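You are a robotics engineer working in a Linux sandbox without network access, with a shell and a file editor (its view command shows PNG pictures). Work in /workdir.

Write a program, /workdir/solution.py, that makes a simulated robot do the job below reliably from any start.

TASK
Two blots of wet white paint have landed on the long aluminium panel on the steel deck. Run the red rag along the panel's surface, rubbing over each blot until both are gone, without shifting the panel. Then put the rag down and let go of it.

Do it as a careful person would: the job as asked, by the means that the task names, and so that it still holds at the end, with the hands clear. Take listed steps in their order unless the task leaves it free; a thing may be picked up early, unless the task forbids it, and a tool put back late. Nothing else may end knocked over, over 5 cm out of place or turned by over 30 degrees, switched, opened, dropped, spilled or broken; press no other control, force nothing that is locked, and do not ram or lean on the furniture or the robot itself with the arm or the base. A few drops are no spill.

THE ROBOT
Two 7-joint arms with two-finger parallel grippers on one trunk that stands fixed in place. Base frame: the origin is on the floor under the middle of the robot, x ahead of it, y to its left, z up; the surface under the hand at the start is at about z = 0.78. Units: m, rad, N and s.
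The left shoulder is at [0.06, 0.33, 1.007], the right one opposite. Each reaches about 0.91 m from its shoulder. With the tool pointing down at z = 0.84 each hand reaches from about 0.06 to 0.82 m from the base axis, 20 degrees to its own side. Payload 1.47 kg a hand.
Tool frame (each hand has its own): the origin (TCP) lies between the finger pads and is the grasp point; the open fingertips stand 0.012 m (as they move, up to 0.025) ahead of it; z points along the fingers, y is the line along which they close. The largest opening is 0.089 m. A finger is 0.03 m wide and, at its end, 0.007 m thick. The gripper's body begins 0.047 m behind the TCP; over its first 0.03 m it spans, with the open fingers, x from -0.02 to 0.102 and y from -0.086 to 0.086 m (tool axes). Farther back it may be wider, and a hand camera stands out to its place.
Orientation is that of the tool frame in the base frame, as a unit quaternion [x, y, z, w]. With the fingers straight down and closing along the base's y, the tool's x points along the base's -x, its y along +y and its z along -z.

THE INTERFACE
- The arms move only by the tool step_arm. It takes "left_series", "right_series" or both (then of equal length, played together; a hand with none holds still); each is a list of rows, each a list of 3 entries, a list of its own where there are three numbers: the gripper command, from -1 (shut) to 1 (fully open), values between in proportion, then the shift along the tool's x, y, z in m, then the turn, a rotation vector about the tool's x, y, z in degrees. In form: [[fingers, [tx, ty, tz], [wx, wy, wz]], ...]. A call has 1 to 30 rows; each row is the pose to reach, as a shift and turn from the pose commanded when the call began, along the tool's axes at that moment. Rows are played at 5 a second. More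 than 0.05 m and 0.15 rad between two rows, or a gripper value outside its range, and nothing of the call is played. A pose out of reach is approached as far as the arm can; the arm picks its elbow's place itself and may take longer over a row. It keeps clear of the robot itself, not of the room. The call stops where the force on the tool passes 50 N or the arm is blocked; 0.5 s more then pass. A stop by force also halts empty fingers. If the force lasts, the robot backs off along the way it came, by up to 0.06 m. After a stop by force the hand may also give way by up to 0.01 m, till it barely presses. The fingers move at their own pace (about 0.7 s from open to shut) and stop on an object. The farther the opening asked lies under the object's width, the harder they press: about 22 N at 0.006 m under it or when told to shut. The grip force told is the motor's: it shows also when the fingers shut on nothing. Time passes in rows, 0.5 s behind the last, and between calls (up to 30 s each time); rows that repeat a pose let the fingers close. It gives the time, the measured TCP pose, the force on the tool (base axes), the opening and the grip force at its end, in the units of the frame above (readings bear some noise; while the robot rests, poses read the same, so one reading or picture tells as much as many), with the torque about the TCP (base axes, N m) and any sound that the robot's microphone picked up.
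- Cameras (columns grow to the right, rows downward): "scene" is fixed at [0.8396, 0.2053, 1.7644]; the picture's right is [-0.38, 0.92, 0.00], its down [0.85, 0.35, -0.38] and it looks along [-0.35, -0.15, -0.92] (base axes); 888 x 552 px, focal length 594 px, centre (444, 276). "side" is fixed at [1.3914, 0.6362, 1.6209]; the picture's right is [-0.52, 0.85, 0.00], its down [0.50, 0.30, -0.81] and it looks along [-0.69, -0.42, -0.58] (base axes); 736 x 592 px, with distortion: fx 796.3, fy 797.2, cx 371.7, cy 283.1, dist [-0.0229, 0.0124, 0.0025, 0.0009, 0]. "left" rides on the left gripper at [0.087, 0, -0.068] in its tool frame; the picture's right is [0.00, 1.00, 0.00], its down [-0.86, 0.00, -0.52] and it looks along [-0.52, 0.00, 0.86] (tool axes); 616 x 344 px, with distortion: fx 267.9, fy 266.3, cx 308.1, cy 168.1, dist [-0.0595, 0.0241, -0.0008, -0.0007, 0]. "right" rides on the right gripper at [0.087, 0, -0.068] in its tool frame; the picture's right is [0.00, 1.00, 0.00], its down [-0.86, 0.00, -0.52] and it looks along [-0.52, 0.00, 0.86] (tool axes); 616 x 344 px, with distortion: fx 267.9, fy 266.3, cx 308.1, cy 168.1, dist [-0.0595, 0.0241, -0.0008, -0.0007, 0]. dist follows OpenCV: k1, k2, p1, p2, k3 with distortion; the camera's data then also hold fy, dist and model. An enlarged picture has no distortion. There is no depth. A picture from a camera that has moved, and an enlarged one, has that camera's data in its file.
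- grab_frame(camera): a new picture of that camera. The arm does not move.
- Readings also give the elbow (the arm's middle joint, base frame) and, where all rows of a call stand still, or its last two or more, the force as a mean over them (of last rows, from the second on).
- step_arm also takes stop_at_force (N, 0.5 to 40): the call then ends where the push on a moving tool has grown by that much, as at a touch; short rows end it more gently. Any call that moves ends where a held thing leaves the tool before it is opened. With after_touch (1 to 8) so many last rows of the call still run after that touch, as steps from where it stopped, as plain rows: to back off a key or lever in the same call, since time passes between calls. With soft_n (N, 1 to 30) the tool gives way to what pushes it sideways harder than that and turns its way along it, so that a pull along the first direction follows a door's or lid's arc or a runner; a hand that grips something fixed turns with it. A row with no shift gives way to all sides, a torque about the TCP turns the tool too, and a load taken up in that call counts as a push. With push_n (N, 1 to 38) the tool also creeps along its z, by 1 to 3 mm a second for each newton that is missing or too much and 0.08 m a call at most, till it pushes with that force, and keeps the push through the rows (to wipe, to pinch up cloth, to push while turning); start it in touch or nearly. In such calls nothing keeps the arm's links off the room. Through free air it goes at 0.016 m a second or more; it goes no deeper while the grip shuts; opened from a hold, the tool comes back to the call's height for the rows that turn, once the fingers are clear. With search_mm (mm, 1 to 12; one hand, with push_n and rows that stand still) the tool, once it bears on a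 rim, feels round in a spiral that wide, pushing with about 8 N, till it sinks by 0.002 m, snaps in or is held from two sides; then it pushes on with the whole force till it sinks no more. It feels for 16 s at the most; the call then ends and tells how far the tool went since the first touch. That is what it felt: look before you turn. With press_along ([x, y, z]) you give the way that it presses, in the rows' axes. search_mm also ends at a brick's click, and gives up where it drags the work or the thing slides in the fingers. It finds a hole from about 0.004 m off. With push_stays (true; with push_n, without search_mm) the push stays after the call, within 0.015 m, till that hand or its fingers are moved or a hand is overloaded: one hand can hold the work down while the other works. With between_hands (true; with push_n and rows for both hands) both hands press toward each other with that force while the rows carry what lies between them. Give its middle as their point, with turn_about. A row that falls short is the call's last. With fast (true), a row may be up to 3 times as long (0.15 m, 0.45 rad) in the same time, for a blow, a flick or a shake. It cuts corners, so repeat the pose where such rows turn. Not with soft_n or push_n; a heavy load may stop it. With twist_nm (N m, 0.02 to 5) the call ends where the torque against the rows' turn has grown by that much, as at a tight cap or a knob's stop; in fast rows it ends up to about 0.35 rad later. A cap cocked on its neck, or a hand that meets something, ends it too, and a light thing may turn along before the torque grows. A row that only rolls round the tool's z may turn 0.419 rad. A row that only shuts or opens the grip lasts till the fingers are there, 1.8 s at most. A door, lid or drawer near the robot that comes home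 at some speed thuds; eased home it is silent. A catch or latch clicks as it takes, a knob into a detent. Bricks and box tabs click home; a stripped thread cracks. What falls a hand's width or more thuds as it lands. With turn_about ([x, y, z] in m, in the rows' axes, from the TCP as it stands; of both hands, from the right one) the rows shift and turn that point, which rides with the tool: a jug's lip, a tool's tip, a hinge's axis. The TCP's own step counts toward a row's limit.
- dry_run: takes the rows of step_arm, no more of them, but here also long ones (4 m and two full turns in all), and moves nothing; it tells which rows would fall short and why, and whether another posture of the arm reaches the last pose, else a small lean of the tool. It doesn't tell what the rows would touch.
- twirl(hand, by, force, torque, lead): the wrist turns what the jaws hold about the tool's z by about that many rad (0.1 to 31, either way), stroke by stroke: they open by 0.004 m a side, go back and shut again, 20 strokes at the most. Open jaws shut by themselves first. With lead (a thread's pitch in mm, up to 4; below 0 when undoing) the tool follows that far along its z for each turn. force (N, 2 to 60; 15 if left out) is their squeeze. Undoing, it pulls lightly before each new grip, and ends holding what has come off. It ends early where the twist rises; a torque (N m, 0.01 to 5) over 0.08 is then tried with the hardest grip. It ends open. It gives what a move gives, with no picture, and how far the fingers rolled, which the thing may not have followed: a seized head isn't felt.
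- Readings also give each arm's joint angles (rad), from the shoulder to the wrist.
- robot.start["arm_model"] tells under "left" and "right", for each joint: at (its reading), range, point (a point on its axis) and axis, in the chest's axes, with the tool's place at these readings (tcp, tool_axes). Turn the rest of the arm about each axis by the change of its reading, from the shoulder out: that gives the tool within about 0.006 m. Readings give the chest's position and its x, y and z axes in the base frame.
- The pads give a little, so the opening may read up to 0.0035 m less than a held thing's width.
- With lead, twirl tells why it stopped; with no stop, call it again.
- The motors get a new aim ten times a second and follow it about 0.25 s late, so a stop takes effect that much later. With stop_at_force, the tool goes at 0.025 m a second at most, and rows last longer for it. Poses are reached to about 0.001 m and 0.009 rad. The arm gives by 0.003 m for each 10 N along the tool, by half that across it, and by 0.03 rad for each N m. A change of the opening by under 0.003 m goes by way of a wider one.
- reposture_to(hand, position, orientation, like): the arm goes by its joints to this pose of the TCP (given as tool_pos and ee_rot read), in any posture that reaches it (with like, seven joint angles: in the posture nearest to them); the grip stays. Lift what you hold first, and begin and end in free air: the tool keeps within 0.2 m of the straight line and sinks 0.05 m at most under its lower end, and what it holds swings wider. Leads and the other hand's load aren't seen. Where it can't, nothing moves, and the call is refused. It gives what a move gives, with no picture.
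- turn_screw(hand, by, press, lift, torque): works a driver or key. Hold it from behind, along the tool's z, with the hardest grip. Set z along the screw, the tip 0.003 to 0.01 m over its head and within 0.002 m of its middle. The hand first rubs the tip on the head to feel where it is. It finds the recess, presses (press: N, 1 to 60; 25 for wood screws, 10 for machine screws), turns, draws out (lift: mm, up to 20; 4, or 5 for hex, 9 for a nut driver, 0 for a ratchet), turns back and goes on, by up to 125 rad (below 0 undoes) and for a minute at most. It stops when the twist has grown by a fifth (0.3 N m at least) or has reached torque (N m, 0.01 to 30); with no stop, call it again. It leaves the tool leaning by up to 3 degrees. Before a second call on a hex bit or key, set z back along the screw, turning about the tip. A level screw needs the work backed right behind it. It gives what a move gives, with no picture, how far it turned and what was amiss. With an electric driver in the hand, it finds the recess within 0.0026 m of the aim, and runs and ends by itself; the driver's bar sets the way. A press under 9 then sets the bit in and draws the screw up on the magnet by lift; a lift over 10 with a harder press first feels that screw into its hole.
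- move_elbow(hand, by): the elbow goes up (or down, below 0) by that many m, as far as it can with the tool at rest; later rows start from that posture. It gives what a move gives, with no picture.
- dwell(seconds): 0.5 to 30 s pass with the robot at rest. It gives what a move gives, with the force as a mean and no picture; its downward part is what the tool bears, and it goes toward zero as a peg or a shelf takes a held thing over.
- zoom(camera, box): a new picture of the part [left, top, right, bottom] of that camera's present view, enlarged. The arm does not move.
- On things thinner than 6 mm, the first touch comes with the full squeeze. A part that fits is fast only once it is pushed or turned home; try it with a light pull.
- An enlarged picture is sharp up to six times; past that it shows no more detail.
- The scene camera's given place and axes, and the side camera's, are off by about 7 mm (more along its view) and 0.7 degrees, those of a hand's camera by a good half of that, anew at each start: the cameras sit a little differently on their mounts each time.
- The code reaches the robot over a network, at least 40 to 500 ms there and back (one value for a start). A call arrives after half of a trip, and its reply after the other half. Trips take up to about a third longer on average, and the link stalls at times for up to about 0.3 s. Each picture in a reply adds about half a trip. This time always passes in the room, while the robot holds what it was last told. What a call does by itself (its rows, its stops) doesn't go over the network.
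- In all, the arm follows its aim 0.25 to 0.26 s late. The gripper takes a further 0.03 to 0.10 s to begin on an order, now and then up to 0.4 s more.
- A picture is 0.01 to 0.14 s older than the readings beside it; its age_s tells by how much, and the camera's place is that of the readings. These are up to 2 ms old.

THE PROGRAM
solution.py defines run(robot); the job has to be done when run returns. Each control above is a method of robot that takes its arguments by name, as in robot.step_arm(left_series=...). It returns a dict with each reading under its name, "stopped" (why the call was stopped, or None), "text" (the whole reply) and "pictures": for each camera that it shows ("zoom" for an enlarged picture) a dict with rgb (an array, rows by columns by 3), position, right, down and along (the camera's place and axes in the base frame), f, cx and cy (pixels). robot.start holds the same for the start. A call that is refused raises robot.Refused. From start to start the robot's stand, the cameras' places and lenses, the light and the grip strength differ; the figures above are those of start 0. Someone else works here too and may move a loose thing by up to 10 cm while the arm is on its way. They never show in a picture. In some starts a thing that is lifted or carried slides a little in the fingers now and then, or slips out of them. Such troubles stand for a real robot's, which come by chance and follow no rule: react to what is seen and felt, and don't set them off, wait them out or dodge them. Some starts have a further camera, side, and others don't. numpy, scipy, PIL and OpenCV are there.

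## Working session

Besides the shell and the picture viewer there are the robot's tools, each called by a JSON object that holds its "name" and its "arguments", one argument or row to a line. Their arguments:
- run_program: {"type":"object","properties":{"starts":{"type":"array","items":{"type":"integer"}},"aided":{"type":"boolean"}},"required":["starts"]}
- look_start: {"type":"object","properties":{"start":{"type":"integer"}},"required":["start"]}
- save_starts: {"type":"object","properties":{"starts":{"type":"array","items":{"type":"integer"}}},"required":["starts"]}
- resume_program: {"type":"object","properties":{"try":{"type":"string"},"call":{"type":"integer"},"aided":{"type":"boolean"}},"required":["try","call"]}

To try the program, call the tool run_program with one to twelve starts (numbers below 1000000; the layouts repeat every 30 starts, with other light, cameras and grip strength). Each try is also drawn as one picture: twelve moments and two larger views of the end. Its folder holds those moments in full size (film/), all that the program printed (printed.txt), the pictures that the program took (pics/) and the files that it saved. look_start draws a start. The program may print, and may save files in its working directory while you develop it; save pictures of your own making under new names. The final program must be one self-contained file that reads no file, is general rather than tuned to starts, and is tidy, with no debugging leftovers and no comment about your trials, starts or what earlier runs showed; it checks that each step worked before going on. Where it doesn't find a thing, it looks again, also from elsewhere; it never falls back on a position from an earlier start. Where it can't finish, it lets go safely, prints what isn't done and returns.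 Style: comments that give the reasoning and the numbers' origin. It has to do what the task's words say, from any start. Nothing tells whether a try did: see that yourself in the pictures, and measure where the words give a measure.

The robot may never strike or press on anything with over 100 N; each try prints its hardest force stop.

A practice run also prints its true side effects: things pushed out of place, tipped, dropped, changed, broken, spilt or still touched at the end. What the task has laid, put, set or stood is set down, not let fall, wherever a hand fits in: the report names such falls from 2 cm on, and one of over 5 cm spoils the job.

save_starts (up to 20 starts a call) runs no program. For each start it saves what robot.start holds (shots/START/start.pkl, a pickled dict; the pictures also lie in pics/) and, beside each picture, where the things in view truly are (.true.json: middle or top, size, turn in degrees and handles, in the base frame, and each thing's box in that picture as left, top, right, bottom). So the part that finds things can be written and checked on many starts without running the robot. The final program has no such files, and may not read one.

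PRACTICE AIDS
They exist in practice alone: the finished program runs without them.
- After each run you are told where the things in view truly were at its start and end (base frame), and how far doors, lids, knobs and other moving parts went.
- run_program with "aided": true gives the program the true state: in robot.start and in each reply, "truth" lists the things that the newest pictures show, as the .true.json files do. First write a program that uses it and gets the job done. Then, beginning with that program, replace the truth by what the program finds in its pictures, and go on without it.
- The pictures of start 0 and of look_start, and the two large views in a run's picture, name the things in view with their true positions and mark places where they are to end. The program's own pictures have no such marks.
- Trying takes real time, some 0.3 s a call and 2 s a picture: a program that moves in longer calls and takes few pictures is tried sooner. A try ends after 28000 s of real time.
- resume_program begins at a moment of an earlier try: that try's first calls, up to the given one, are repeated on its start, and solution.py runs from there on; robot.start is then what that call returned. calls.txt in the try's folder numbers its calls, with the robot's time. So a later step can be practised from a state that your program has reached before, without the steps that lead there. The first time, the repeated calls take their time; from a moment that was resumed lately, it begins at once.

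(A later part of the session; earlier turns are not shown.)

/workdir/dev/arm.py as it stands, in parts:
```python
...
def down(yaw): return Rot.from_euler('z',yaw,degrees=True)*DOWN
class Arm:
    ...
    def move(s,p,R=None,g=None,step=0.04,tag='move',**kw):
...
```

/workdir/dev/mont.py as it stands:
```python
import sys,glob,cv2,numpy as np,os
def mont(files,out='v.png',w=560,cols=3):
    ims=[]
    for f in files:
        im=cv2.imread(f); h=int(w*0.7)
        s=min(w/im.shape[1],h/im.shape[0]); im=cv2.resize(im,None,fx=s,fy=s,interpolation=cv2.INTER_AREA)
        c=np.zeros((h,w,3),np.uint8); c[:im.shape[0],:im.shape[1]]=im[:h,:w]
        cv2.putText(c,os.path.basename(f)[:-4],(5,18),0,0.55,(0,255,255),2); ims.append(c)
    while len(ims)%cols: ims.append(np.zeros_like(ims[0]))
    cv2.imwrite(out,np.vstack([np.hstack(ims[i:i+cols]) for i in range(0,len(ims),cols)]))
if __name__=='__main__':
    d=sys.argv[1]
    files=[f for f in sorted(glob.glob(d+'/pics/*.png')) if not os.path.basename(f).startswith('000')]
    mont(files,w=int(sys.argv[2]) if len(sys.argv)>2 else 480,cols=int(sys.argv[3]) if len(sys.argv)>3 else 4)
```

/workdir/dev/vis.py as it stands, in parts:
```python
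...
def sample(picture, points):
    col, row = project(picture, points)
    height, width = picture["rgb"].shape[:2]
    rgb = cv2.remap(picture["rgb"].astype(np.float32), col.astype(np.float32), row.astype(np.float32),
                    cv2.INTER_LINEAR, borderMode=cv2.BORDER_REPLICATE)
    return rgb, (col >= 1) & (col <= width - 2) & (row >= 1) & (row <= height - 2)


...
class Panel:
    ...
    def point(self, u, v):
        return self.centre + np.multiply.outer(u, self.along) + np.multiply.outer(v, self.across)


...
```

{"name": "run_program", "arguments": {
  "starts": [2,3,5,8]
}}

```text
start 2: the program crashed; ended at 129 s after 66 calls; force stops 0; side effects: none; picture: runs/007_start2/film.png
truly, at the start (base frame, m): rag middle [0.652, 0.178, 0.783]; steel test plate middle [0.45, 0.35, 0.783], turned -87.0 degrees; aluminium sheet middle [0.57, -0.3, 0.781], turned 0.0 degrees; steel test plate middle [0.45, 0.495, 0.783], turned -94.0 degrees
truly, at the end (base frame, m): rag middle [0.54, 0.151, 0.795]; steel test plate middle [0.45, 0.495, 0.783], turned -94.0 degrees; steel test plate middle [0.45, 0.35, 0.783], turned -87.0 degrees; small offcut middle [0.451, 0.65, 0.787], turned -40.0 degrees; scrap tin middle [0.45, 0.67, 0.802], turned -88.0 degrees; small offcut middle [0.411, 0.691, 0.787], turned -90.0 degrees; small offcut middle [0.493, 0.689, 0.787], turned 10.0 degrees; quench pot middle [0.61, 0.68, 0.835], turned -90.0 degrees
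truly, parts that move: near left strap turns from 0 (shut) to 50 (open) degrees: 0 at the start, 0 to 0 on the way, 0 at the end; degreaser spray bottle trigger turns from 0 (shut) to 20 (open) degrees: -0 at the start, -0 to -0 on the way, -0 at the end; near right strap turns from 0 (shut) to 50 (open) degrees: -0 at the start, -0 to -0 on the way, -0 at the end
.8994] F=[0.7, 0.3, -1.2] w=0.0576 ff=0.0  
#51 t=115.5 r n=14 {} p=[0.4036, -0.2902, 1.1179] F=[-0.7, 0.5, 0.2] w=0.0888 ff=0.0  
#52 grab_frame {'camera': 'right'}
#53 t=116.7 r n=1 {} p=[0.4063, -0.2887, 1.1202] F=[0.6, 0.0, -0.1] w=0.0888 ff=0.0  
#54 grab_frame {'camera': 'right'}
#55 zoom {'camera': 'right', 'box': [107, 117, 323, 218]}
view 1 0 (-0.32025722408294677, 0.02) [[-0.128, -0.11, -0.019, 0.039]]
#56 zoom {'camera': 'right', 'box': [289, 116, 507, 217]}
view 1 0 (-0.02, 0.32025722408294677) []
#57 t=120.7 r n=9 {} p=[0.4099, -0.623, 1.121] F=[-0.2, -0.8, -0.6] w=0.0888 ff=0.0  
#58 grab_frame {'camera': 'right'}
#59 zoom {'camera': 'right', 'box': [311, 115, 528, 216]}
view 1 -0.3352572240829468 (-0.32025722408294677, 0.02) [[-0.127, -0.108, -0.021, 0.026]]
#60 t=125.4 r n=17 {} p=[0.4026, 0.0459, 1.1219] F=[-0.2, 0.2, 0.4] w=0.0888 ff=0.1  
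#61 grab_frame {'camera': 'right'}
#62 zoom {'camera': 'right', 'box': [86, 117, 304, 217]}
view 1 0.3352572240829468 (-0.02, 0.32025722408294677) []
spots [[-0.128 -0.11  -0.019  0.039]]
#63 grab_frame {'camera': 'scene'}
#64 grab_frame {'camera': 'scene'}
#65 t=128.5 r n=3 {} p=[0.4048, 0.0856, 1.0945] F=[-0.6, 0.7, 0.4] w=0.0888 ff=0.1  ['right hand out of reach, approached as far as the arm can: row 2 (row 2: joint 1 at its end (1 is at the shoulder); short by 0.028 m and 0.0 rad)']
#66 t=129.3 r n=2 {} p=[0.4059, 0.0878, 1.0926] F=[0.0, 0.2, -0.2] w=0.0888 ff=0.1  ['right hand out of reach, approached as far as the arm can: row 1 (row 1: joint 1 at its end (1 is at the shoulder); short by 0.03 m and 0.0 rad)']
Traceback (most recent call last):
  File "solution.py", line 371, in run
    _run(_Log(robot))
    ~~~~^^^^^^^^^^^^^
  File "solution.py", line 349, in run
    Job(robot).run()
    ~~~~~~~~~~~~~~^^
  File "solution.py", line 342, in run
    self.take_rag()
    ~~~~~~~~~~~~~^^
  File "solution.py", line 304, in take_rag
    rag = self.locate_rag(self.right)
  File "solution.py", line 270, in locate_rag
    hand.move(view, DECK_Z + 0.28)
    ~~~~~~~~~^^^^^^^^^^^^^^^^^^^^^
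  File "solution.py", line 186, in move
    raise CannotGoOn(f"the {self.name} hand did not get to {np.round(target, 2)} ({stopped})")
<run_path>.CannotGoOn: the right hand did not get to [0.41 0.14 1.06] (None)

start 3: the program crashed; ended at 132 s after 68 calls; force stops 0; side effects: none; picture: runs/007_start3/film.png
truly, at the start (base frame, m): rag middle [0.702, 0.178, 0.783]; aluminium sheet middle [0.62, -0.3, 0.781], turned 0.0 degrees; steel test plate middle [0.5, 0.35, 0.783], turned -87.0 degrees; steel test plate middle [0.5, 0.495, 0.783], turned -94.0 degrees
truly, at the end (base frame, m): rag middle [0.554, 0.156, 0.788]; steel test plate middle [0.5, 0.495, 0.783], turned -94.0 degrees; steel test plate middle [0.5, 0.35, 0.783], turned -87.0 degrees; small offcut middle [0.501, 0.65, 0.787], turned -40.0 degrees; scrap tin middle [0.5, 0.67, 0.802], turned -88.0 degrees; small offcut middle [0.461, 0.691, 0.787], turned -90.0 degrees; small offcut middle [0.543, 0.689, 0.787], turned 10.0 degrees
truly, parts that move: near left strap turns from 0 (shut) to 50 (open) degrees: 0 at the start, 0 to 0 on the way, 0 at the end; degreaser spray bottle trigger turns from 0 (shut) to 20 (open) degrees: -0 at the start, -0 to -0 on the way, -0 at the end; near right strap turns from 0 (shut) to 50 (open) degrees: -0 at the start, -0 to -0 on the way, -0 at the end
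0.4555, -0.2997, 1.1202] F=[0.6, -0.3, -0.7] w=0.0889 ff=0.1  
#56 grab_frame {'camera': 'right'}
#57 zoom {'camera': 'right', 'box': [110, 117, 326, 216]}
view 1 0 (-0.31899998331069945, 0.02) [[-0.135, -0.109, -0.034, 0.042], [-0.081, -0.079, 0.054, 0.056]]
#58 zoom {'camera': 'right', 'box': [292, 117, 508, 216]}
view 1 0 (-0.02, 0.31899998331069945) [[0.056, 0.059, 0.045, 0.048]]
#59 t=121.5 r n=9 {} p=[0.4527, -0.6313, 1.1196] F=[-0.4, 0.2, -0.4] w=0.0889 ff=0.1  
#60 grab_frame {'camera': 'right'}
#61 zoom {'camera': 'right', 'box': [311, 119, 527, 217]}
view 1 -0.33399998331069947 (-0.31899998331069945, 0.02) [[-0.135, -0.111, -0.036, 0.034], [-0.08, -0.079, 0.053, 0.055]]
#62 t=127.1 r n=17 {} p=[0.4534, 0.0304, 1.1239] F=[0.8, -0.9, 0.2] w=0.0889 ff=0.1  
#63 grab_frame {'camera': 'right'}
#64 zoom {'camera': 'right', 'box': [92, 118, 306, 216]}
view 1 0.33399998331069947 (-0.02, 0.31899998331069945) [[0.053, 0.061, 0.044, 0.051]]
spots [[-0.135 -0.109 -0.034  0.042]
 [-0.081 -0.079  0.054  0.056]
 [ 0.053  0.061  0.044  0.051]]
#65 grab_frame {'camera': 'scene'}
#66 grab_frame {'camera': 'scene'}
#67 t=130.5 r n=4 {} p=[0.4463, 0.0652, 1.1045] F=[-0.4, -0.1, -0.3] w=0.0889 ff=0.1  ['right hand out of reach, approached as far as the arm can: row 2 (row 2: joint 1 at its end (1 is at the shoulder); short by 0.025 m and 0.0 rad)']
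#68 t=131.4 r n=3 {} p=[0.4462, 0.0659, 1.1034] F=[0.1, -1.1, -1.1] w=0.0889 ff=0.0  ['right hand out of reach, approached as far as the arm can: row 1 (row 1: joint 1 at its end (1 is at the shoulder); short by 0.029 m and 0.0 rad)']
Traceback (most recent call last):
  File "solution.py", line 371, in run
    _run(_Log(robot))
    ~~~~^^^^^^^^^^^^^
  File "solution.py", line 349, in run
    Job(robot).run()
    ~~~~~~~~~~~~~~^^
  File "solution.py", line 342, in run
    self.take_rag()
    ~~~~~~~~~~~~~^^
  File "solution.py", line 304, in take_rag
    rag = self.locate_rag(self.right)
  File "solution.py", line 270, in locate_rag
    hand.move(view, DECK_Z + 0.28)
    ~~~~~~~~~^^^^^^^^^^^^^^^^^^^^^
  File "solution.py", line 186, in move
    raise CannotGoOn(f"the {self.name} hand did not get to {np.round(target, 2)} ({stopped})")
<run_path>.CannotGoOn: the right hand did not get to [0.43 0.14 1.06] (None)

start 5: the program crashed; ended at 10 s after 11 calls; force stops 0; side effects: none; picture: runs/007_start5/film.png
truly, at the start (base frame, m): rag middle [0.652, 0.128, 0.783]; aluminium sheet middle [0.57, -0.35, 0.781], turned 0.0 degrees; steel test plate middle [0.45, 0.3, 0.783], turned -87.0 degrees; steel test plate middle [0.45, 0.445, 0.783], turned -94.0 degrees
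truly, at the end (base frame, m): rag middle [0.652, 0.128, 0.783]; steel test plate middle [0.45, 0.445, 0.783], turned -94.0 degrees; steel test plate middle [0.45, 0.3, 0.783], turned -87.0 degrees; scrap tin middle [0.45, 0.62, 0.802], turned -88.0 degrees; spanner middle [0.45, -0.85, 0.784], turned -90.0 degrees; small offcut middle [0.411, 0.641, 0.787], turned -90.0 degrees; small offcut middle [0.493, 0.639, 0.787], turned 10.0 degrees; sanding block middle [0.55, -0.85, 0.795], turned -90.0 degrees; quench pot middle [0.61, 0.63, 0.835], turned -90.0 degrees; tape measure middle [0.54, -0.955, 0.813], turned -10.0 degrees; marker pen middle [0.665, -0.81, 0.789], turned -78.0 degrees
#1 t=2.0 l n=7 {} p=[0.3989, 0.4311, 1.1197] F=[0.5, -1.1, -0.5] w=0.0888 ff=0.1  
#2 t=3.4 r n=4 {} p=[0.4034, -0.3003, 1.1203] F=[0.8, -0.7, 0.1] w=0.0886 ff=0.0  
#3 grab_frame {'camera': 'right'}
#4 t=4.7 r n=2 {} p=[0.4046, -0.3447, 1.1186] F=[0.5, 0.0, 0.4] w=0.0886 ff=0.0  
#5 grab_frame {'camera': 'right'}
#6 t=5.8 r n=1 {} p=[0.4041, -0.346, 1.1199] F=[0.2, 1.1, -0.2] w=0.0886 ff=0.0  
#7 grab_frame {'camera': 'right'}
#8 zoom {'camera': 'right', 'box': [108, 116, 325, 216]}
view 0 0 (-0.31900001311302184, 0.02) [[-0.078, -0.026, -0.019, 0.021]]
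#9 zoom {'camera': 'right', 'box': [291, 116, 507, 216]}
view 0 0 (-0.02, 0.31900001311302184) [[0.152, 0.205, -0.02, 0.02]]
#10 t=8.8 r n=9 {} p=[0.4048, -0.6632, 1.1237] F=[0.6, 0.8, -0.2] w=0.0886 ff=0.0  ['right hand out of reach, approached as far as the arm can: row 9 (row 9: joint 7 at its end (1 is at the shoulder); short by 0.017 m and 0.0 rad)']
#11 t=9.7 r n=1 {} p=[0.404, -0.6648, 1.1225] F=[0.2, 0.9, 0.0] w=0.0886 ff=0.0  ['right hand out of reach, approached as far as the arm can: row 1 (row 1: joint 7 at its end (1 is at the shoulder); short by 0.017 m and 0.0 rad)']
Traceback (most recent call last):
  File "solution.py", line 371, in run
    _run(_Log(robot))
    ~~~~^^^^^^^^^^^^^
  File "solution.py", line 349, in run
    Job(robot).run()
    ~~~~~~~~~~~~~~^^
  File "solution.py", line 338, in run
    spots = self.survey()
  File "solution.py", line 382, in survey
    self.right.move(self.panel.point(station, 0) - [0.165, 0], LOOK_Z)
    ~~~~~~~~~~~~~~~^^^^^^^^^^^^^^^^^^^^^^^^^^^^^^^^^^^^^^^^^^^^^^^^^^^
  File "solution.py", line 186, in move
    raise CannotGoOn(f"the {self.name} hand did not get to {np.round(target, 2)} ({stopped})")
<run_path>.CannotGoOn: the right hand did not get to [ 0.4  -0.68  1.12] (None)

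start 8: the program ran to its end; ended at 191 s after 101 calls; force stops 0; side effects: none; picture: runs/007_start8/film.png
truly, at the start (base frame, m): rag middle [0.652, 0.228, 0.783]; aluminium sheet middle [0.57, -0.25, 0.781], turned 0.0 degrees; steel test plate middle [0.45, 0.4, 0.783], turned -87.0 degrees; steel test plate middle [0.45, 0.545, 0.783], turned -94.0 degrees
truly, at the end (base frame, m): rag middle [0.488, 0.198, 0.792]; steel test plate middle [0.45, 0.4, 0.783], turned -87.0 degrees; steel test plate middle [0.45, 0.545, 0.783], turned -94.0 degrees; small offcut middle [0.451, 0.7, 0.787], turned -40.0 degrees; scrap tin middle [0.45, 0.72, 0.802], turned -88.0 degrees
truly, parts that move: near left strap turns from 0 (shut) to 50 (open) degrees: 0 at the start, 0 to 0 on the way, 0 at the end; near right strap turns from 0 (shut) to 50 (open) degrees: -0 at the start, -0 to -0 on the way, -0 at the end
.6, 1.8] w=0.0081 ff=27.1 stopped in row 9 (right hand): the force on the tool changed by as much as was asked; the commanded pose now l 
#77 t=142.7 r n=30 {'push_n': 5} p=[0.5902, -0.2192, 0.815] F=[-0.4, 1.7, 4.8] w=0.0081 ff=27.1  
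#78 t=149.3 r n=30 {'push_n': 5} p=[0.5882, -0.3967, 0.8148] F=[0.2, 1.7, 4.4] w=0.0081 ff=26.7  
#79 t=150.9 r n=5 {'push_n': 5} p=[0.5891, -0.426, 0.8148] F=[0.1, 1.0, 4.4] w=0.0081 ff=26.8  
#80 t=152.1 r n=3 {} p=[0.5873, -0.4274, 0.8416] F=[0.2, -0.3, 0.5] w=0.0081 ff=26.7  
#81 t=153.5 r n=4 {} p=[0.6014, -0.4762, 0.8422] F=[-0.3, 0.6, -0.6] w=0.0081 ff=26.8  
#82 t=155.6 r n=13 {'stop_at_force': 3} p=[0.6024, -0.4755, 0.8161] F=[-0.6, -0.7, 2.2] w=0.0081 ff=26.9 stopped in row 8 (right hand): the force on the tool changed by as much as was asked; the commanded pose now l 
#83 t=162.2 r n=30 {'push_n': 5} p=[0.6016, -0.2372, 0.8146] F=[-0.5, -0.6, 5.2] w=0.0081 ff=25.9  
#84 t=166.4 r n=18 {'push_n': 5} p=[0.6008, -0.0927, 0.8148] F=[0.7, -1.5, 4.6] w=0.0081 ff=27.2  
#85 t=167.6 r n=3 {} p=[0.5996, -0.0926, 0.8416] F=[-0.1, 0.3, -0.1] w=0.0081 ff=27.0  
#86 t=172.8 r n=22 {} p=[0.4865, 0.2124, 0.8426] F=[0.5, -0.5, 1.1] w=0.0081 ff=26.8  
#87 t=174.9 r n=13 {'stop_at_force': 3} p=[0.4871, 0.2125, 0.8168] F=[0.9, -0.3, 1.6] w=0.0081 ff=26.6 stopped in row 8 (right hand): the force on the tool changed by as much as was asked; the commanded pose now l 
#88 t=175.9 r n=2 {} p=[0.4856, 0.2126, 0.8167] F=[0.2, -0.9, 0.2] w=0.0588 ff=0.1  
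#89 t=177.5 r n=5 {} p=[0.4873, 0.2112, 0.8998] F=[0.5, 0.6, 0.1] w=0.0588 ff=0.0  
#90 t=180.7 r n=13 {} p=[0.3982, -0.2511, 1.1193] F=[0.5, -0.4, 0.2] w=0.0888 ff=0.1  
#91 grab_frame {'camera': 'right'}
#92 t=181.8 r n=1 {} p=[0.3985, -0.2482, 1.119] F=[-0.3, 0.0, -0.6] w=0.0888 ff=0.0  
#93 grab_frame {'camera': 'right'}
#94 zoom {'camera': 'right', 'box': [111, 119, 325, 218]}
view 2 0 (-0.3159999921321869, 0.02) []
#95 zoom {'camera': 'right', 'box': [291, 119, 505, 218]}
view 2 0 (-0.02, 0.3159999921321869) []
#96 t=185.5 r n=9 {} p=[0.3991, -0.578, 1.1206] F=[-0.6, -0.4, 1.2] w=0.0888 ff=0.1  
#97 grab_frame {'camera': 'right'}
#98 zoom {'camera': 'right', 'box': [309, 118, 521, 217]}
view 2 -0.3309999921321869 (-0.3159999921321869, 0.02) []
#99 t=190.6 r n=17 {} p=[0.4024, 0.08, 1.1187] F=[0.8, 0.0, -0.5] w=0.0888 ff=0.0  
#100 grab_frame {'camera': 'right'}
#101 zoom {'camera': 'right', 'box': [90, 116, 306, 216]}
view 2 0.3309999921321869 (-0.02, 0.3159999921321869) []
spots []
```

```bash
cd /workdir; grep -h "^#.* t=" runs/007_start8/printed.txt | cut -c1-150 | sed -n 5,52p; cat > dev/views.py <<'EOF'
import sys,pickle
sys.path.insert(0,'dev')
from vis import *
def rect(v,step=0.0007):
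    P=Panel(**v['panel'])
    u=np.arange(*v['u_range'],step); vv=np.arange(-0.105,0.105,step)
    V,U=np.meshgrid(vv,u,indexing='ij')
    return sample(v['pic'],P.point(U,V))[0].astype(np.uint8)
if __name__=='__main__':
    rows=[]
    for d in sys.argv[1:]:
        vs=pickle.load(open(d+'/views.pkl','rb'))
        for r in sorted({v['round'] for v in vs}):
            ims=[cv2.resize(rect(v),(460,285),interpolation=cv2.INTER_AREA) for v in vs if v['round']==r]
            if r==0 and d!=sys.argv[1]: continue
            rows.append(np.hstack(ims))
    cv2.imwrite('v.png',np.vstack(rows)[:,:,::-1])
EOF
python3 dev/views.py runs/007_start8 runs/007_start2 runs/007_start3
```

```text
#10 t=10.9 r n=9 {} p=[0.4034, -0.5782, 1.1227] F=[0.3, -0.1, 0.5] w=0.0887 ff=0.0  
#13 t=16.0 r n=17 {} p=[0.3966, 0.0798, 1.1207] F=[-0.7, 0.3, -0.2] w=0.0887 ff=0.1  
#17 t=20.5 r n=13 {} p=[0.3989, -0.4267, 1.1204] F=[0.5, 0.0, 0.9] w=0.0887 ff=0.1  
#19 t=23.5 l n=7 {} p=[0.5383, 0.2263, 1.0605] F=[0.2, -0.8, -0.3] w=0.0886 ff=0.0  
#21 t=25.4 l n=5 {} p=[0.6249, 0.2029, 0.8988] F=[0.4, 1.1, 0.3] w=0.0577 ff=0.1  
#23 t=27.5 l n=3 {} p=[0.6306, 0.1979, 0.8409] F=[-0.2, 0.7, 0.5] w=0.0577 ff=0.1  
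#24 t=30.0 l n=13 {'stop_at_force': 3} p=[0.6317, 0.1969, 0.8058] F=[0.5, 0.4, 1.9] w=0.0577 ff=0.5 stopped in row 10 (left hand): the force on the to
#25 t=38.0 l n=7 {'push_n': 6} p=[0.6339, 0.1962, 0.8095] F=[0.6, -0.8, 5.6] w=0.0069 ff=6.5  
#26 t=39.4 l n=4 {} p=[0.6333, 0.1971, 0.8505] F=[-0.4, -0.3, -0.7] w=0.0063 ff=5.6  
#27 t=41.4 l n=7 {} p=[0.5507, 0.151, 0.8501] F=[-0.4, -0.1, 0.4] w=0.0063 ff=6.1  
#28 t=44.0 l n=15 {'stop_at_force': 3} p=[0.552, 0.1497, 0.815] F=[0.2, 0.6, 2.6] w=0.0063 ff=5.9 stopped in row 10 (left hand): the force on the tool
#29 t=45.5 l n=2 {} p=[0.5514, 0.1503, 0.8148] F=[-0.1, 0.6, 0.0] w=0.0579 ff=0.0  
#30 t=47.1 l n=5 {} p=[0.5518, 0.1501, 0.8998] F=[0.2, -0.3, -0.7] w=0.0579 ff=0.1  
#31 t=49.7 l n=10 {} p=[0.3995, 0.4262, 1.1184] F=[-0.2, -0.7, 0.1] w=0.089 ff=0.1  
#34 t=54.5 r n=15 {} p=[0.432, 0.1387, 1.0617] F=[0.0, -0.4, -0.4] w=0.0887 ff=0.0  
#36 t=57.3 r n=6 {} p=[0.5496, 0.1567, 0.9] F=[-0.2, 0.2, 0.1] w=0.0583 ff=0.1  
#38 t=59.6 r n=4 {} p=[0.5503, 0.1509, 0.8376] F=[0.1, 0.0, 0.7] w=0.0583 ff=0.1  
#39 t=61.8 r n=12 {'stop_at_force': 3} p=[0.5507, 0.1516, 0.8081] F=[0.6, 0.0, 1.6] w=0.0583 ff=0.3 stopped in row 8 (right hand): the force on the to
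#40 t=65.8 r n=7 {'push_n': 6} p=[0.5514, 0.1512, 0.8087] F=[1.2, 0.2, 5.0] w=0.0078 ff=26.5  
#41 t=67.2 r n=4 {} p=[0.5503, 0.15, 0.8491] F=[-0.9, -0.3, -0.7] w=0.0078 ff=26.7  
#42 t=69.2 r n=7 {} p=[0.5629, 0.0532, 0.8488] F=[0.0, 0.2, -0.8] w=0.0078 ff=26.9  
#43 t=71.4 r n=14 {'stop_at_force': 3} p=[0.564, 0.0541, 0.8219] F=[-0.6, 0.2, 2.4] w=0.0078 ff=26.6 stopped in row 8 (right hand): the force on the t
#44 t=78.0 r n=30 {'push_n': 5} p=[0.5642, -0.123, 0.8205] F=[1.0, 0.8, 4.0] w=0.0078 ff=26.5  
#45 t=84.6 r n=30 {'push_n': 5} p=[0.5627, -0.3013, 0.8202] F=[0.4, 0.7, 4.1] w=0.0078 ff=26.0  
#46 t=87.4 r n=11 {'push_n': 5} p=[0.564, -0.3666, 0.8199] F=[-0.1, 1.4, 5.5] w=0.0078 ff=26.7  
#47 t=88.6 r n=3 {} p=[0.5625, -0.3675, 0.848] F=[-1.3, -0.7, -0.8] w=0.0078 ff=26.5  
#48 t=95.3 r n=30 {} p=[0.5075, 0.0784, 0.8465] F=[-0.3, -0.3, -1.3] w=0.0078 ff=26.5  
#49 t=97.7 r n=9 {} p=[0.4869, 0.2114, 0.8469] F=[-0.3, -0.1, 0.2] w=0.0078 ff=26.5  
#50 t=100.2 r n=14 {'stop_at_force': 3} p=[0.4866, 0.2126, 0.8134] F=[0.0, -0.3, 1.4] w=0.0078 ff=26.4 stopped in row 10 (right hand): the force on th
#51 t=101.2 r n=2 {} p=[0.4853, 0.2128, 0.8129] F=[0.0, 0.6, 0.3] w=0.057 ff=0.1  
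#52 t=102.8 r n=5 {} p=[0.4866, 0.2103, 0.9011] F=[0.3, -1.0, -0.7] w=0.057 ff=0.2  
#53 t=106.2 r n=13 {} p=[0.3994, -0.2458, 1.1203] F=[0.2, 0.0, -0.5] w=0.089 ff=0.1  
#55 t=107.2 r n=1 {} p=[0.399, -0.2493, 1.1197] F=[-0.3, -0.4, 0.0] w=0.089 ff=0.0  
#59 t=110.9 r n=9 {} p=[0.3981, -0.5795, 1.122] F=[-0.2, -0.4, -0.4] w=0.089 ff=0.0  
#62 t=115.4 r n=17 {} p=[0.3981, 0.0803, 1.1189] F=[-0.5, 0.1, -0.2] w=0.089 ff=0.1  
#67 t=117.7 r n=4 {} p=[0.36, 0.1926, 1.0588] F=[-0.1, 0.9, -0.5] w=0.089 ff=0.1  
#69 t=119.8 r n=6 {} p=[0.497, 0.2047, 0.9002] F=[1.2, -0.8, -0.4] w=0.058 ff=0.1  
#71 t=122.2 r n=4 {} p=[0.4925, 0.2062, 0.8403] F=[0.6, -0.3, 0.3] w=0.058 ff=0.0  
#72 t=124.8 r n=13 {'stop_at_force': 3} p=[0.4917, 0.2075, 0.8064] F=[0.5, -0.2, 1.6] w=0.058 ff=0.1 stopped in row 10 (right hand): the force on the 
#73 t=128.2 r n=7 {'push_n': 6} p=[0.4924, 0.2084, 0.8088] F=[0.0, -0.1, 7.0] w=0.0081 ff=27.4  
#74 t=129.6 r n=4 {} p=[0.4922, 0.2068, 0.8489] F=[0.8, 0.3, -0.7] w=0.0081 ff=27.1  
#75 t=133.8 r n=18 {} p=[0.5885, -0.0421, 0.8487] F=[-0.5, 0.0, 0.4] w=0.0081 ff=27.0  
#76 t=136.1 r n=14 {'stop_at_force': 3} p=[0.5882, -0.0419, 0.8169] F=[0.1, 0.6, 1.8] w=0.0081 ff=27.1 stopped in row 9 (right hand): the force on the
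#77 t=142.7 r n=30 {'push_n': 5} p=[0.5902, -0.2192, 0.815] F=[-0.4, 1.7, 4.8] w=0.0081 ff=27.1  
#78 t=149.3 r n=30 {'push_n': 5} p=[0.5882, -0.3967, 0.8148] F=[0.2, 1.7, 4.4] w=0.0081 ff=26.7  
#79 t=150.9 r n=5 {'push_n': 5} p=[0.5891, -0.426, 0.8148] F=[0.1, 1.0, 4.4] w=0.0081 ff=26.8  
#80 t=152.1 r n=3 {} p=[0.5873, -0.4274, 0.8416] F=[0.2, -0.3, 0.5] w=0.0081 ff=26.7  
#81 t=153.5 r n=4 {} p=[0.6014, -0.4762, 0.8422] F=[-0.3, 0.6, -0.6] w=0.0081 ff=26.8  
```

View /workdir/v.png

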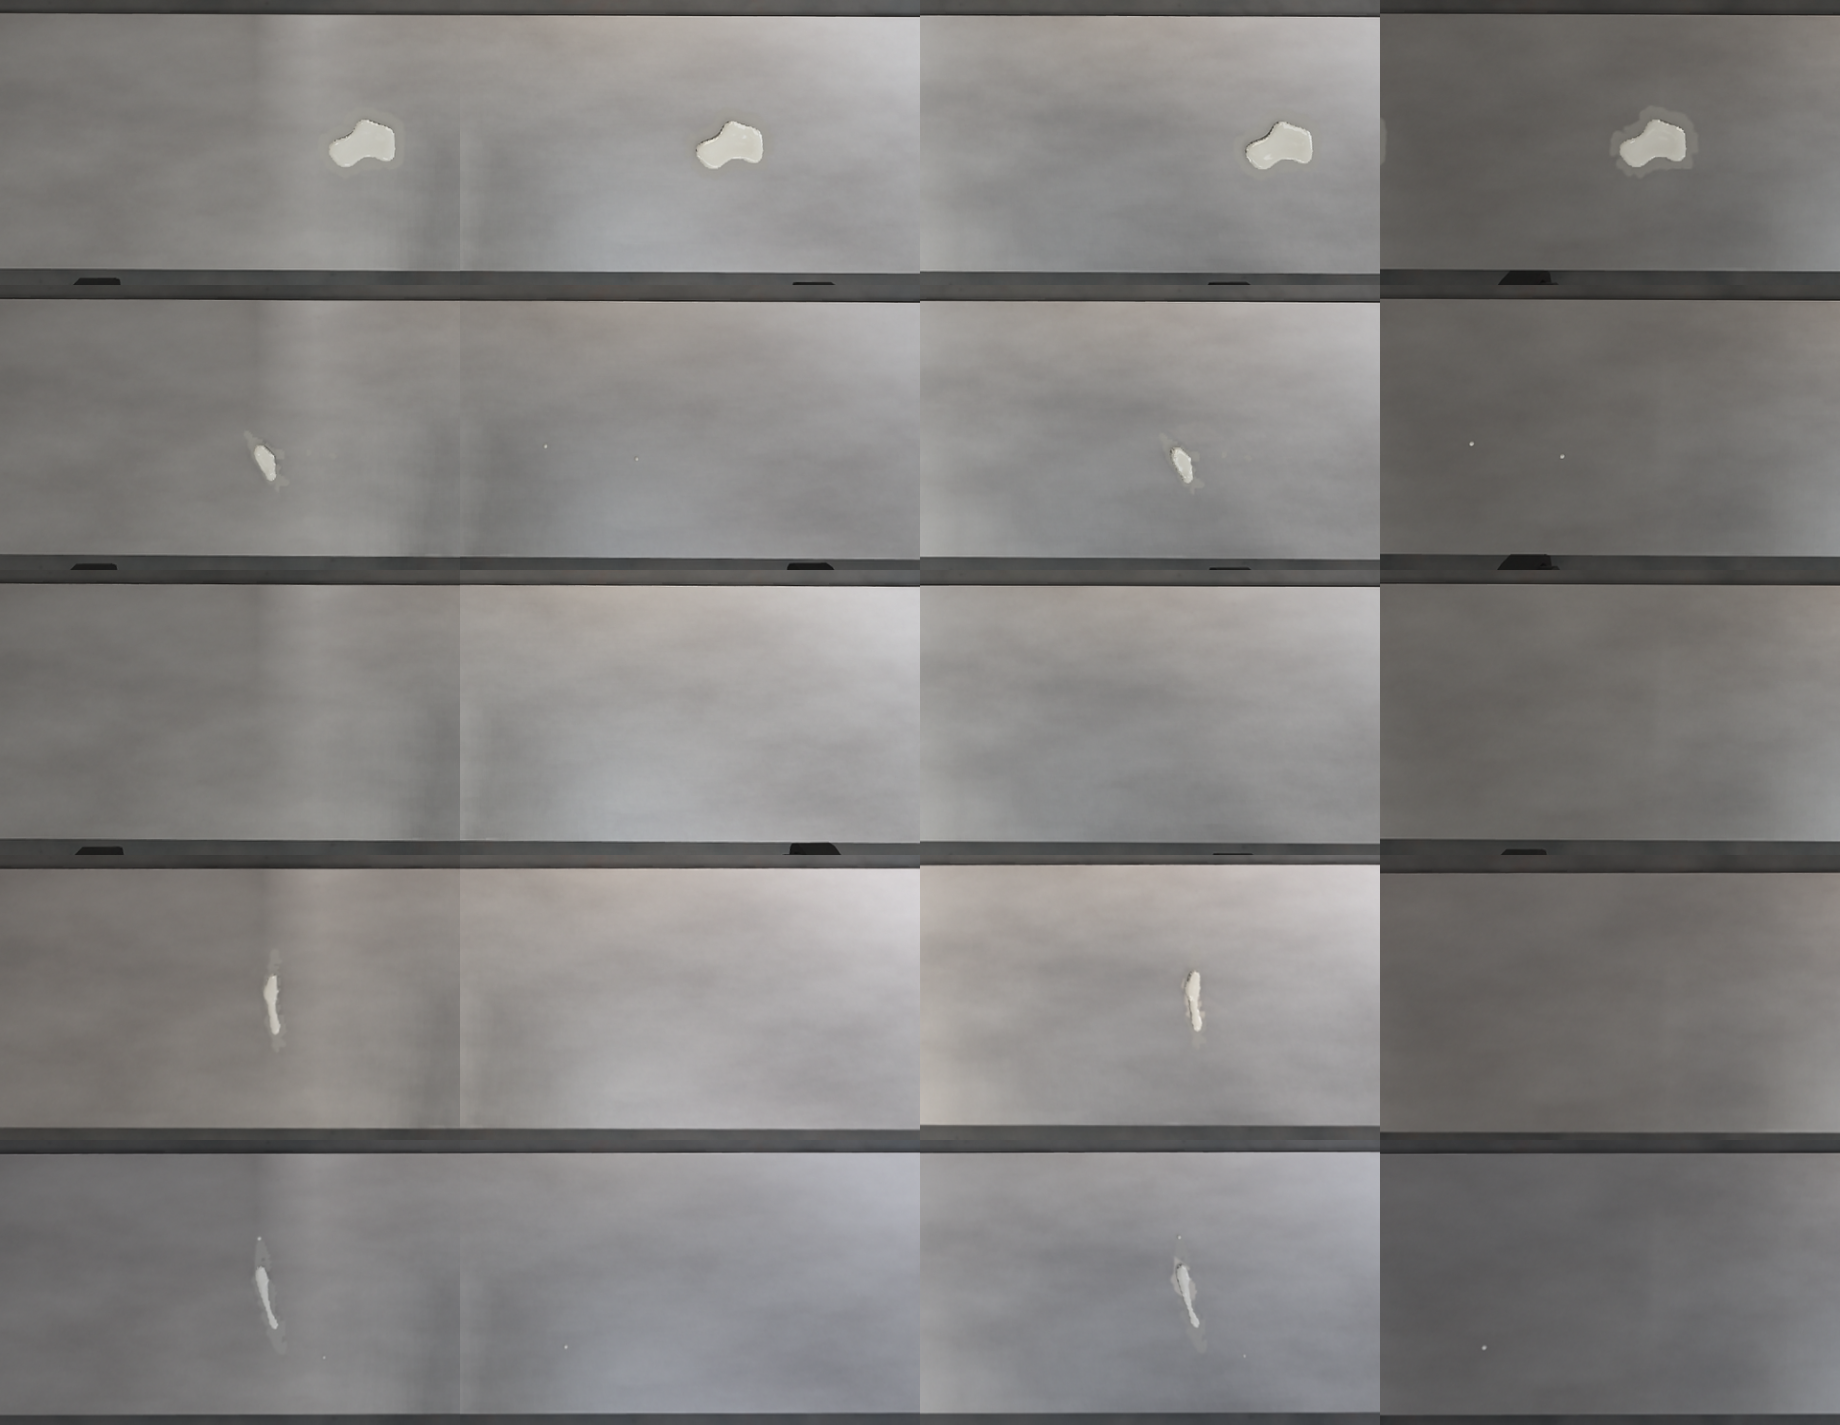

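```bash
cd /workdir; python3 -c "
import sys,glob; sys.path.insert(0,'dev')
from mont import mont
fs=[]
for s in (8,2,3):
    d=f'runs/007_start{s}'
    sc=sorted(glob.glob(d+'/pics/*_scene.png'))
    r=[f for f in sorted(glob.glob(d+'/pics/*_right.png'))]
    print(sc,[x[-13:] for x in r])
    fs+=[sc[3],r[6],r[7],sorted(glob.glob(d+'/film/*.png'))[-1]]
mont(fs,w=480,cols=4)
"
```

```text
['runs/007_start8/pics/000_scene.png', 'runs/007_start8/pics/018_scene.png', 'runs/007_start8/pics/020_scene.png', 'runs/007_start8/pics/038_scene.png', 'runs/007_start8/pics/039_scene.png', 'runs/007_start8/pics/080_scene.png', 'runs/007_start8/pics/081_scene.png'] ['000_right.png', '003_right.png', '006_right.png', '008_right.png', '012_right.png', '016_right.png', '041_right.png', '044_right.png', '067_right.png', '070_right.png', '074_right.png', '078_right.png', '083_right.png', '085_right.png', '112_right.png', '114_right.png', '119_right.png', '122_right.png']
['runs/007_start2/pics/000_scene.png', 'runs/007_start2/pics/016_scene.png', 'runs/007_start2/pics/018_scene.png', 'runs/007_start2/pics/036_scene.png', 'runs/007_start2/pics/037_scene.png', 'runs/007_start2/pics/078_scene.png', 'runs/007_start2/pics/079_scene.png'] ['000_right.png', '003_right.png', '005_right.png', '010_right.png', '014_right.png', '039_right.png', '042_right.png', '065_right.png', '068_right.png', '072_right.png', '076_right.png']
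['runs/007_start3/pics/000_scene.png', 'runs/007_start3/pics/019_scene.png', 'runs/007_start3/pics/021_scene.png', 'runs/007_start3/pics/040_scene.png', 'runs/007_start3/pics/041_scene.png', 'runs/007_start3/pics/083_scene.png', 'runs/007_start3/pics/084_scene.png'] ['000_right.png', '003_right.png', '006_right.png', '008_right.png', '013_right.png', '016_right.png', '044_right.png', '046_right.png', '070_right.png', '073_right.png', '077_right.png', '081_right.png']
```

View /workdir/v.png

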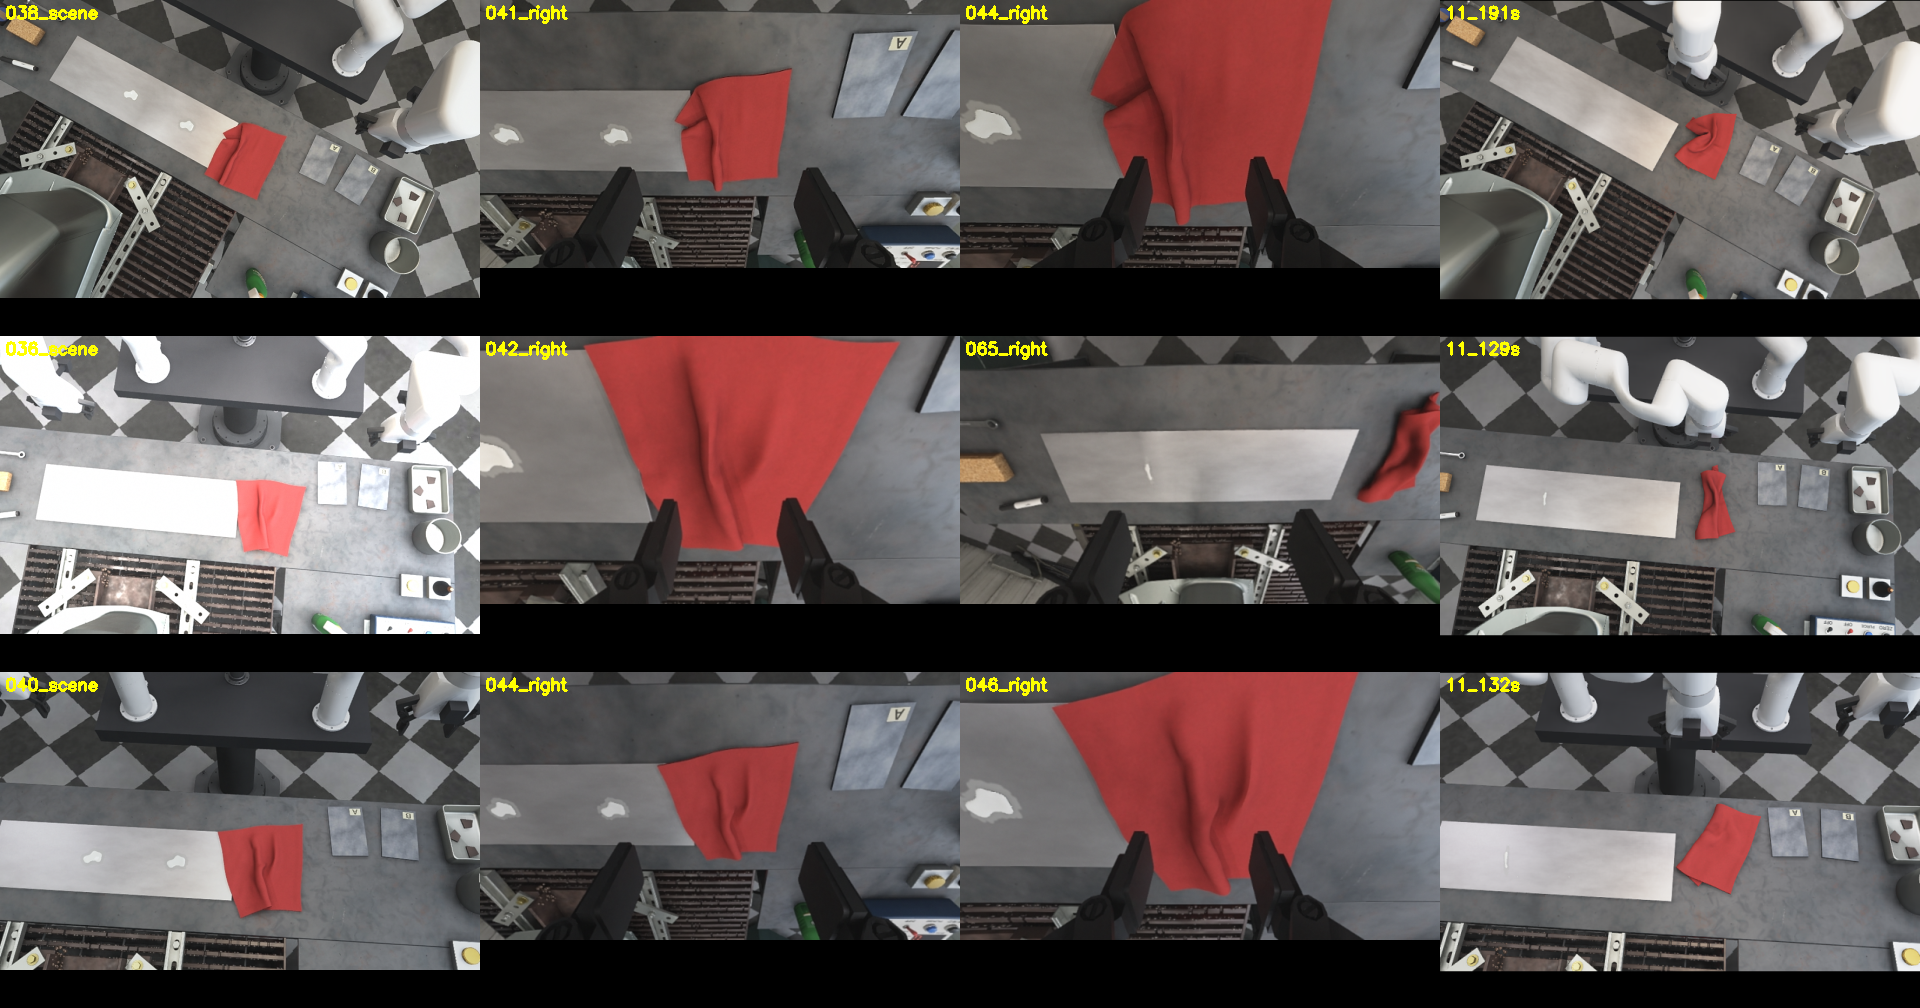

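```bash
cd /workdir; cat > dev/e5.py <<'EOF'
def run(robot):
    st=dict(robot.start)
    R=Arm(robot,'right',st); L=Arm(robot,'left',st)
    import builtins
    def go(A,p,yaw=None):
        sh=np.array([0.06,0.33 if A is L else -0.33]); d=np.array(p[:2])-sh; phi=np.arctan2(d[1],d[0])
        if yaw is None: yaw=np.degrees(max(0,phi+0.22) if A is L else min(0,phi-0.22))
        A.move(p,down(yaw)); print('     yaw',round(yaw),'J',st[A.hand+'_joint angles'])
    go(L,[0.40,0.43,1.12])
    for k in range(2):
        go(R,[0.405,-0.25,1.12]); go(R,[0.405,0.086,1.12]); go(R,[0.42,-0.22,1.12])
        go(L,[0.53,0.228,1.06]); go(L,[0.63,0.2,0.9]); go(L,[0.55,0.15,0.9]); go(L,[0.40,0.43,1.12])
        go(R,[0.41,0.14,1.06]); go(R,[0.48,0.145,0.98],-90); go(R,[0.55,0.15,0.9],-180)
        go(R,[0.57,-0.05,0.86],-180); go(R,[0.57,-0.6,0.86],-180);go(R,[0.57,-0.05,0.86],-180); go(R,[0.49,0.21,0.86],-180)
        go(R,[0.45,0.0,1.0],-90)
    go(R,[0.405,-0.5,1.12]);go(R,[0.36,0.19,1.06])
    r=robot.reposture_to(hand='right',position=[0.42,-0.22,1.12],orientation=[0,1,0,0],like=robot.start['right_joint angles'])
    print(r['text'])
EOF
cat dev/arm.py dev/e5.py > solution.py
```

```text
(no output)
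```

{"name": "run_program", "arguments": {
  "starts": [0],
  "aided": true
}}

```text
start 0: the program ran to its end; ended at 97 s after 34 calls; force stops 0; side effects: none; picture: runs/008_start0/film.png
truly, at the start (base frame, m): rag middle [0.652, 0.228, 0.783]; aluminium sheet middle [0.57, -0.25, 0.781], turned 0.0 degrees; steel test plate middle [0.45, 0.4, 0.783], turned -87.0 degrees
truly, at the end (base frame, m): rag middle [0.652, 0.228, 0.783]; steel test plate middle [0.45, 0.4, 0.783], turned -87.0 degrees; steel test plate middle [0.45, 0.545, 0.783], turned -94.0 degrees; aluminium sheet middle [0.57, -0.25, 0.781], turned 0.0 degrees; small offcut middle [0.451, 0.7, 0.787], turned -40.0 degrees; scrap tin middle [0.45, 0.72, 0.802], turned -88.0 degrees
truly, parts that move: near left strap turns from 0 (shut) to 50 (open) degrees: 0 at the start, 0 to 0 on the way, 0 at the end; degreaser spray bottle trigger turns from 0 (shut) to 20 (open) degrees: -0 at the start, -0 to -0 on the way, -0 at the end; near right strap turns from 0 (shut) to 50 (open) degrees: -0 at the start, -0 to -0 on the way, -0 at the end
[0.4099 0.138  1.06  ] F=[-0.3  0.7 -0.6] M=[0.01, 0.04, 0.0] w=0.0888 ff=0.1 stop=None []
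     yaw 0 J [1.171, 0.412, -0.335, 1.253, 0.131, 1.501, -2.29]
t=67.0 right move pos=[0.4805 0.1486 0.978 ] F=[1.1 0.  0.8] M=[0.04, -0.01, -0.01] w=0.0888 ff=0.0 stop=None []
     yaw -90 J [1.187, 0.663, -0.543, 1.159, 0.328, 1.401, -0.885]
t=70.3 right move pos=[0.5498 0.1479 0.9025] F=[-0.9  0.1 -0.6] M=[0.0, -0.05, 0.0] w=0.0888 ff=0.1 stop=None []
     yaw -180 J [1.108, 0.967, -0.712, 0.935, 0.576, 1.403, 0.552]
t=72.1 right move pos=[ 0.571  -0.049   0.8593] F=[-0.5  0.9 -0.1] M=[-0.06, 0.04, 0.01] w=0.0888 ff=0.1 stop=None []
     yaw -180 J [1.196, 0.67, -0.867, 1.681, 0.581, 1.061, 0.141]
t=76.3 right move pos=[ 0.5707 -0.5972  0.8614] F=[-1.  -0.4  0.2] M=[-0.01, -0.01, 0.0] w=0.0888 ff=0.1 stop=None []
     yaw -180 J [0.262, 0.675, -0.923, 1.703, 0.595, 1.07, -0.857]
t=80.5 right move pos=[ 0.5713 -0.0547  0.8607] F=[ 0.  -0.8 -0.5] M=[0.02, 0.0, 0.03] w=0.0888 ff=0.0 stop=None []
     yaw -180 J [1.189, 0.661, -0.866, 1.688, 0.569, 1.061, 0.14]
t=83.2 right move pos=[0.4873 0.2094 0.8621] F=[ 0.2 -0.9  0.4] M=[0.01, -0.03, 0.03] w=0.0888 ff=0.1 stop=None []
     yaw -180 J [1.248, 1.018, -0.717, 0.972, 0.616, 1.333, 0.658]
t=86.4 right move pos=[0.4527 0.004  1.0011] F=[-0.2  0.   0.3] M=[-0.02, -0.04, -0.01] w=0.0888 ff=0.1 stop=None []
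     yaw -90 J [1.353, 0.168, -0.7, 1.784, 0.115, 1.229, -0.953]
t=89.8 right move pos=[ 0.4056 -0.499   1.1231] F=[0.3 0.1 0.7] M=[-0.06, 0.01, 0.0] w=0.0888 ff=0.1 stop=None []
     yaw -39 J [1.126, -0.846, -0.932, 1.841, -0.677, 1.831, -2.267]
t=94.8 right move pos=[0.3627 0.1859 1.0573] F=[-0.8  0.3  0.3] M=[0.04, -0.03, -0.02] w=0.0888 ff=0.0 stop=None []
     yaw 0 J [1.503, 0.543, -0.719, 1.164, 0.347, 1.555, -2.286]
time: 97.4
left_tool_pos: [0.4016, 0.4264, 1.1192]
left_ee_rot: [-0.25, 0.968, -0.001, 0.002]
left_force: [0.0, 0.1, -0.4]
left_moment: [0.02, -0.02, 0.01]
left_width: 0.0887
left_finger_force: 0.1
left_joint angles: [0.483, -0.499, -0.55, 1.991, -0.251, 1.58, -2.649]
left_elbow: [-0.0176, 0.4034, 1.2868]
right_tool_pos: [0.4197, -0.2188, 1.1197]
right_ee_rot: [-0.002, 1.0, 0.0, 0.0]
right_force: [0.1, 0.5, 0.2]
right_moment: [0.0, -0.02, 0.03]
right_width: 0.0888
right_finger_force: 0.1
right_joint angles: [0.869, -0.372, -0.447, 1.93, -0.157, 1.55, -2.691]
right_elbow: [0.0363, -0.3928, 1.2949]
chest position: [0.0, -0.0001, 1.007]
chest axes: [[1.0, 0.0, 0.0], [0.0, 1.0, 0.0], [0.0, 0.0, 1.0]]
```

```bash
cd /workdir; grep -v "^t=.*\[\]$" runs/008_start0/printed.txt | head -36 | cut -c1-200
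```

```text
     yaw 29 J [0.407, -0.468, -0.506, 1.981, -0.22, 1.574, -2.69]
     yaw 0 J [0.602, -0.419, -0.283, 1.988, -0.112, 1.555, -2.798]
     yaw 0 J [0.831, 0.246, 0.065, 1.292, -0.017, 1.604, -2.246]
     yaw 0 J [0.611, -0.33, -0.248, 1.925, -0.077, 1.534, -2.765]
     yaw 0 J [0.627, -0.014, -0.408, 1.792, -0.009, 1.358, -2.916]
     yaw 0 J [0.546, 0.48, -0.396, 1.628, 0.206, 1.08, -3.053]
     yaw 0 J [0.696, 0.251, -0.363, 1.943, 0.106, 0.965, -2.855]
     yaw 29 J [0.464, -0.492, -0.55, 1.993, -0.25, 1.571, -2.67]
     yaw 0 J [0.866, 0.382, 0.089, 1.279, -0.035, 1.484, -2.189]
     yaw -90 J [0.953, 0.604, -0.168, 1.175, 0.098, 1.372, -0.775]
     yaw -180 J [0.972, 0.92, -0.405, 0.915, 0.328, 1.365, 0.642]
     yaw -180 J [0.929, 0.532, -0.51, 1.712, 0.311, 0.97, 0.302]
     yaw -180 J [0.079, 0.576, -0.684, 1.712, 0.415, 1.004, -0.75]
     yaw -180 J [0.937, 0.541, -0.515, 1.686, 0.307, 1.0, 0.319]
     yaw -180 J [1.103, 0.923, -0.387, 1.033, 0.323, 1.236, 0.749]
     yaw -90 J [0.984, 0.126, -0.291, 1.792, 0.04, 1.229, -0.888]
     yaw 0 J [0.97, -0.478, -0.548, 1.976, -0.237, 1.585, -2.676]
     yaw 0 J [1.11, 0.253, -0.291, 1.297, 0.066, 1.597, -2.311]
     yaw 0 J [0.983, -0.403, -0.525, 1.934, -0.197, 1.562, -2.649]
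     yaw 0 J [0.691, -0.005, -0.473, 1.77, 0.003, 1.375, -2.915]
     yaw 0 J [0.557, 0.482, -0.407, 1.641, 0.209, 1.065, -3.053]
     yaw 0 J [0.702, 0.251, -0.377, 1.941, 0.11, 0.97, -2.869]
     yaw 29 J [0.483, -0.499, -0.55, 1.991, -0.251, 1.58, -2.649]
     yaw 0 J [1.171, 0.412, -0.335, 1.253, 0.131, 1.501, -2.29]
     yaw -90 J [1.187, 0.663, -0.543, 1.159, 0.328, 1.401, -0.885]
     yaw -180 J [1.108, 0.967, -0.712, 0.935, 0.576, 1.403, 0.552]
     yaw -180 J [1.196, 0.67, -0.867, 1.681, 0.581, 1.061, 0.141]
     yaw -180 J [0.262, 0.675, -0.923, 1.703, 0.595, 1.07, -0.857]
     yaw -180 J [1.189, 0.661, -0.866, 1.688, 0.569, 1.061, 0.14]
     yaw -180 J [1.248, 1.018, -0.717, 0.972, 0.616, 1.333, 0.658]
     yaw -90 J [1.353, 0.168, -0.7, 1.784, 0.115, 1.229, -0.953]
     yaw -39 J [1.126, -0.846, -0.932, 1.841, -0.677, 1.831, -2.267]
     yaw 0 J [1.503, 0.543, -0.719, 1.164, 0.347, 1.555, -2.286]
time: 97.4
left_tool_pos: [0.4016, 0.4264, 1.1192]
left_ee_rot: [-0.25, 0.968, -0.001, 0.002]
```

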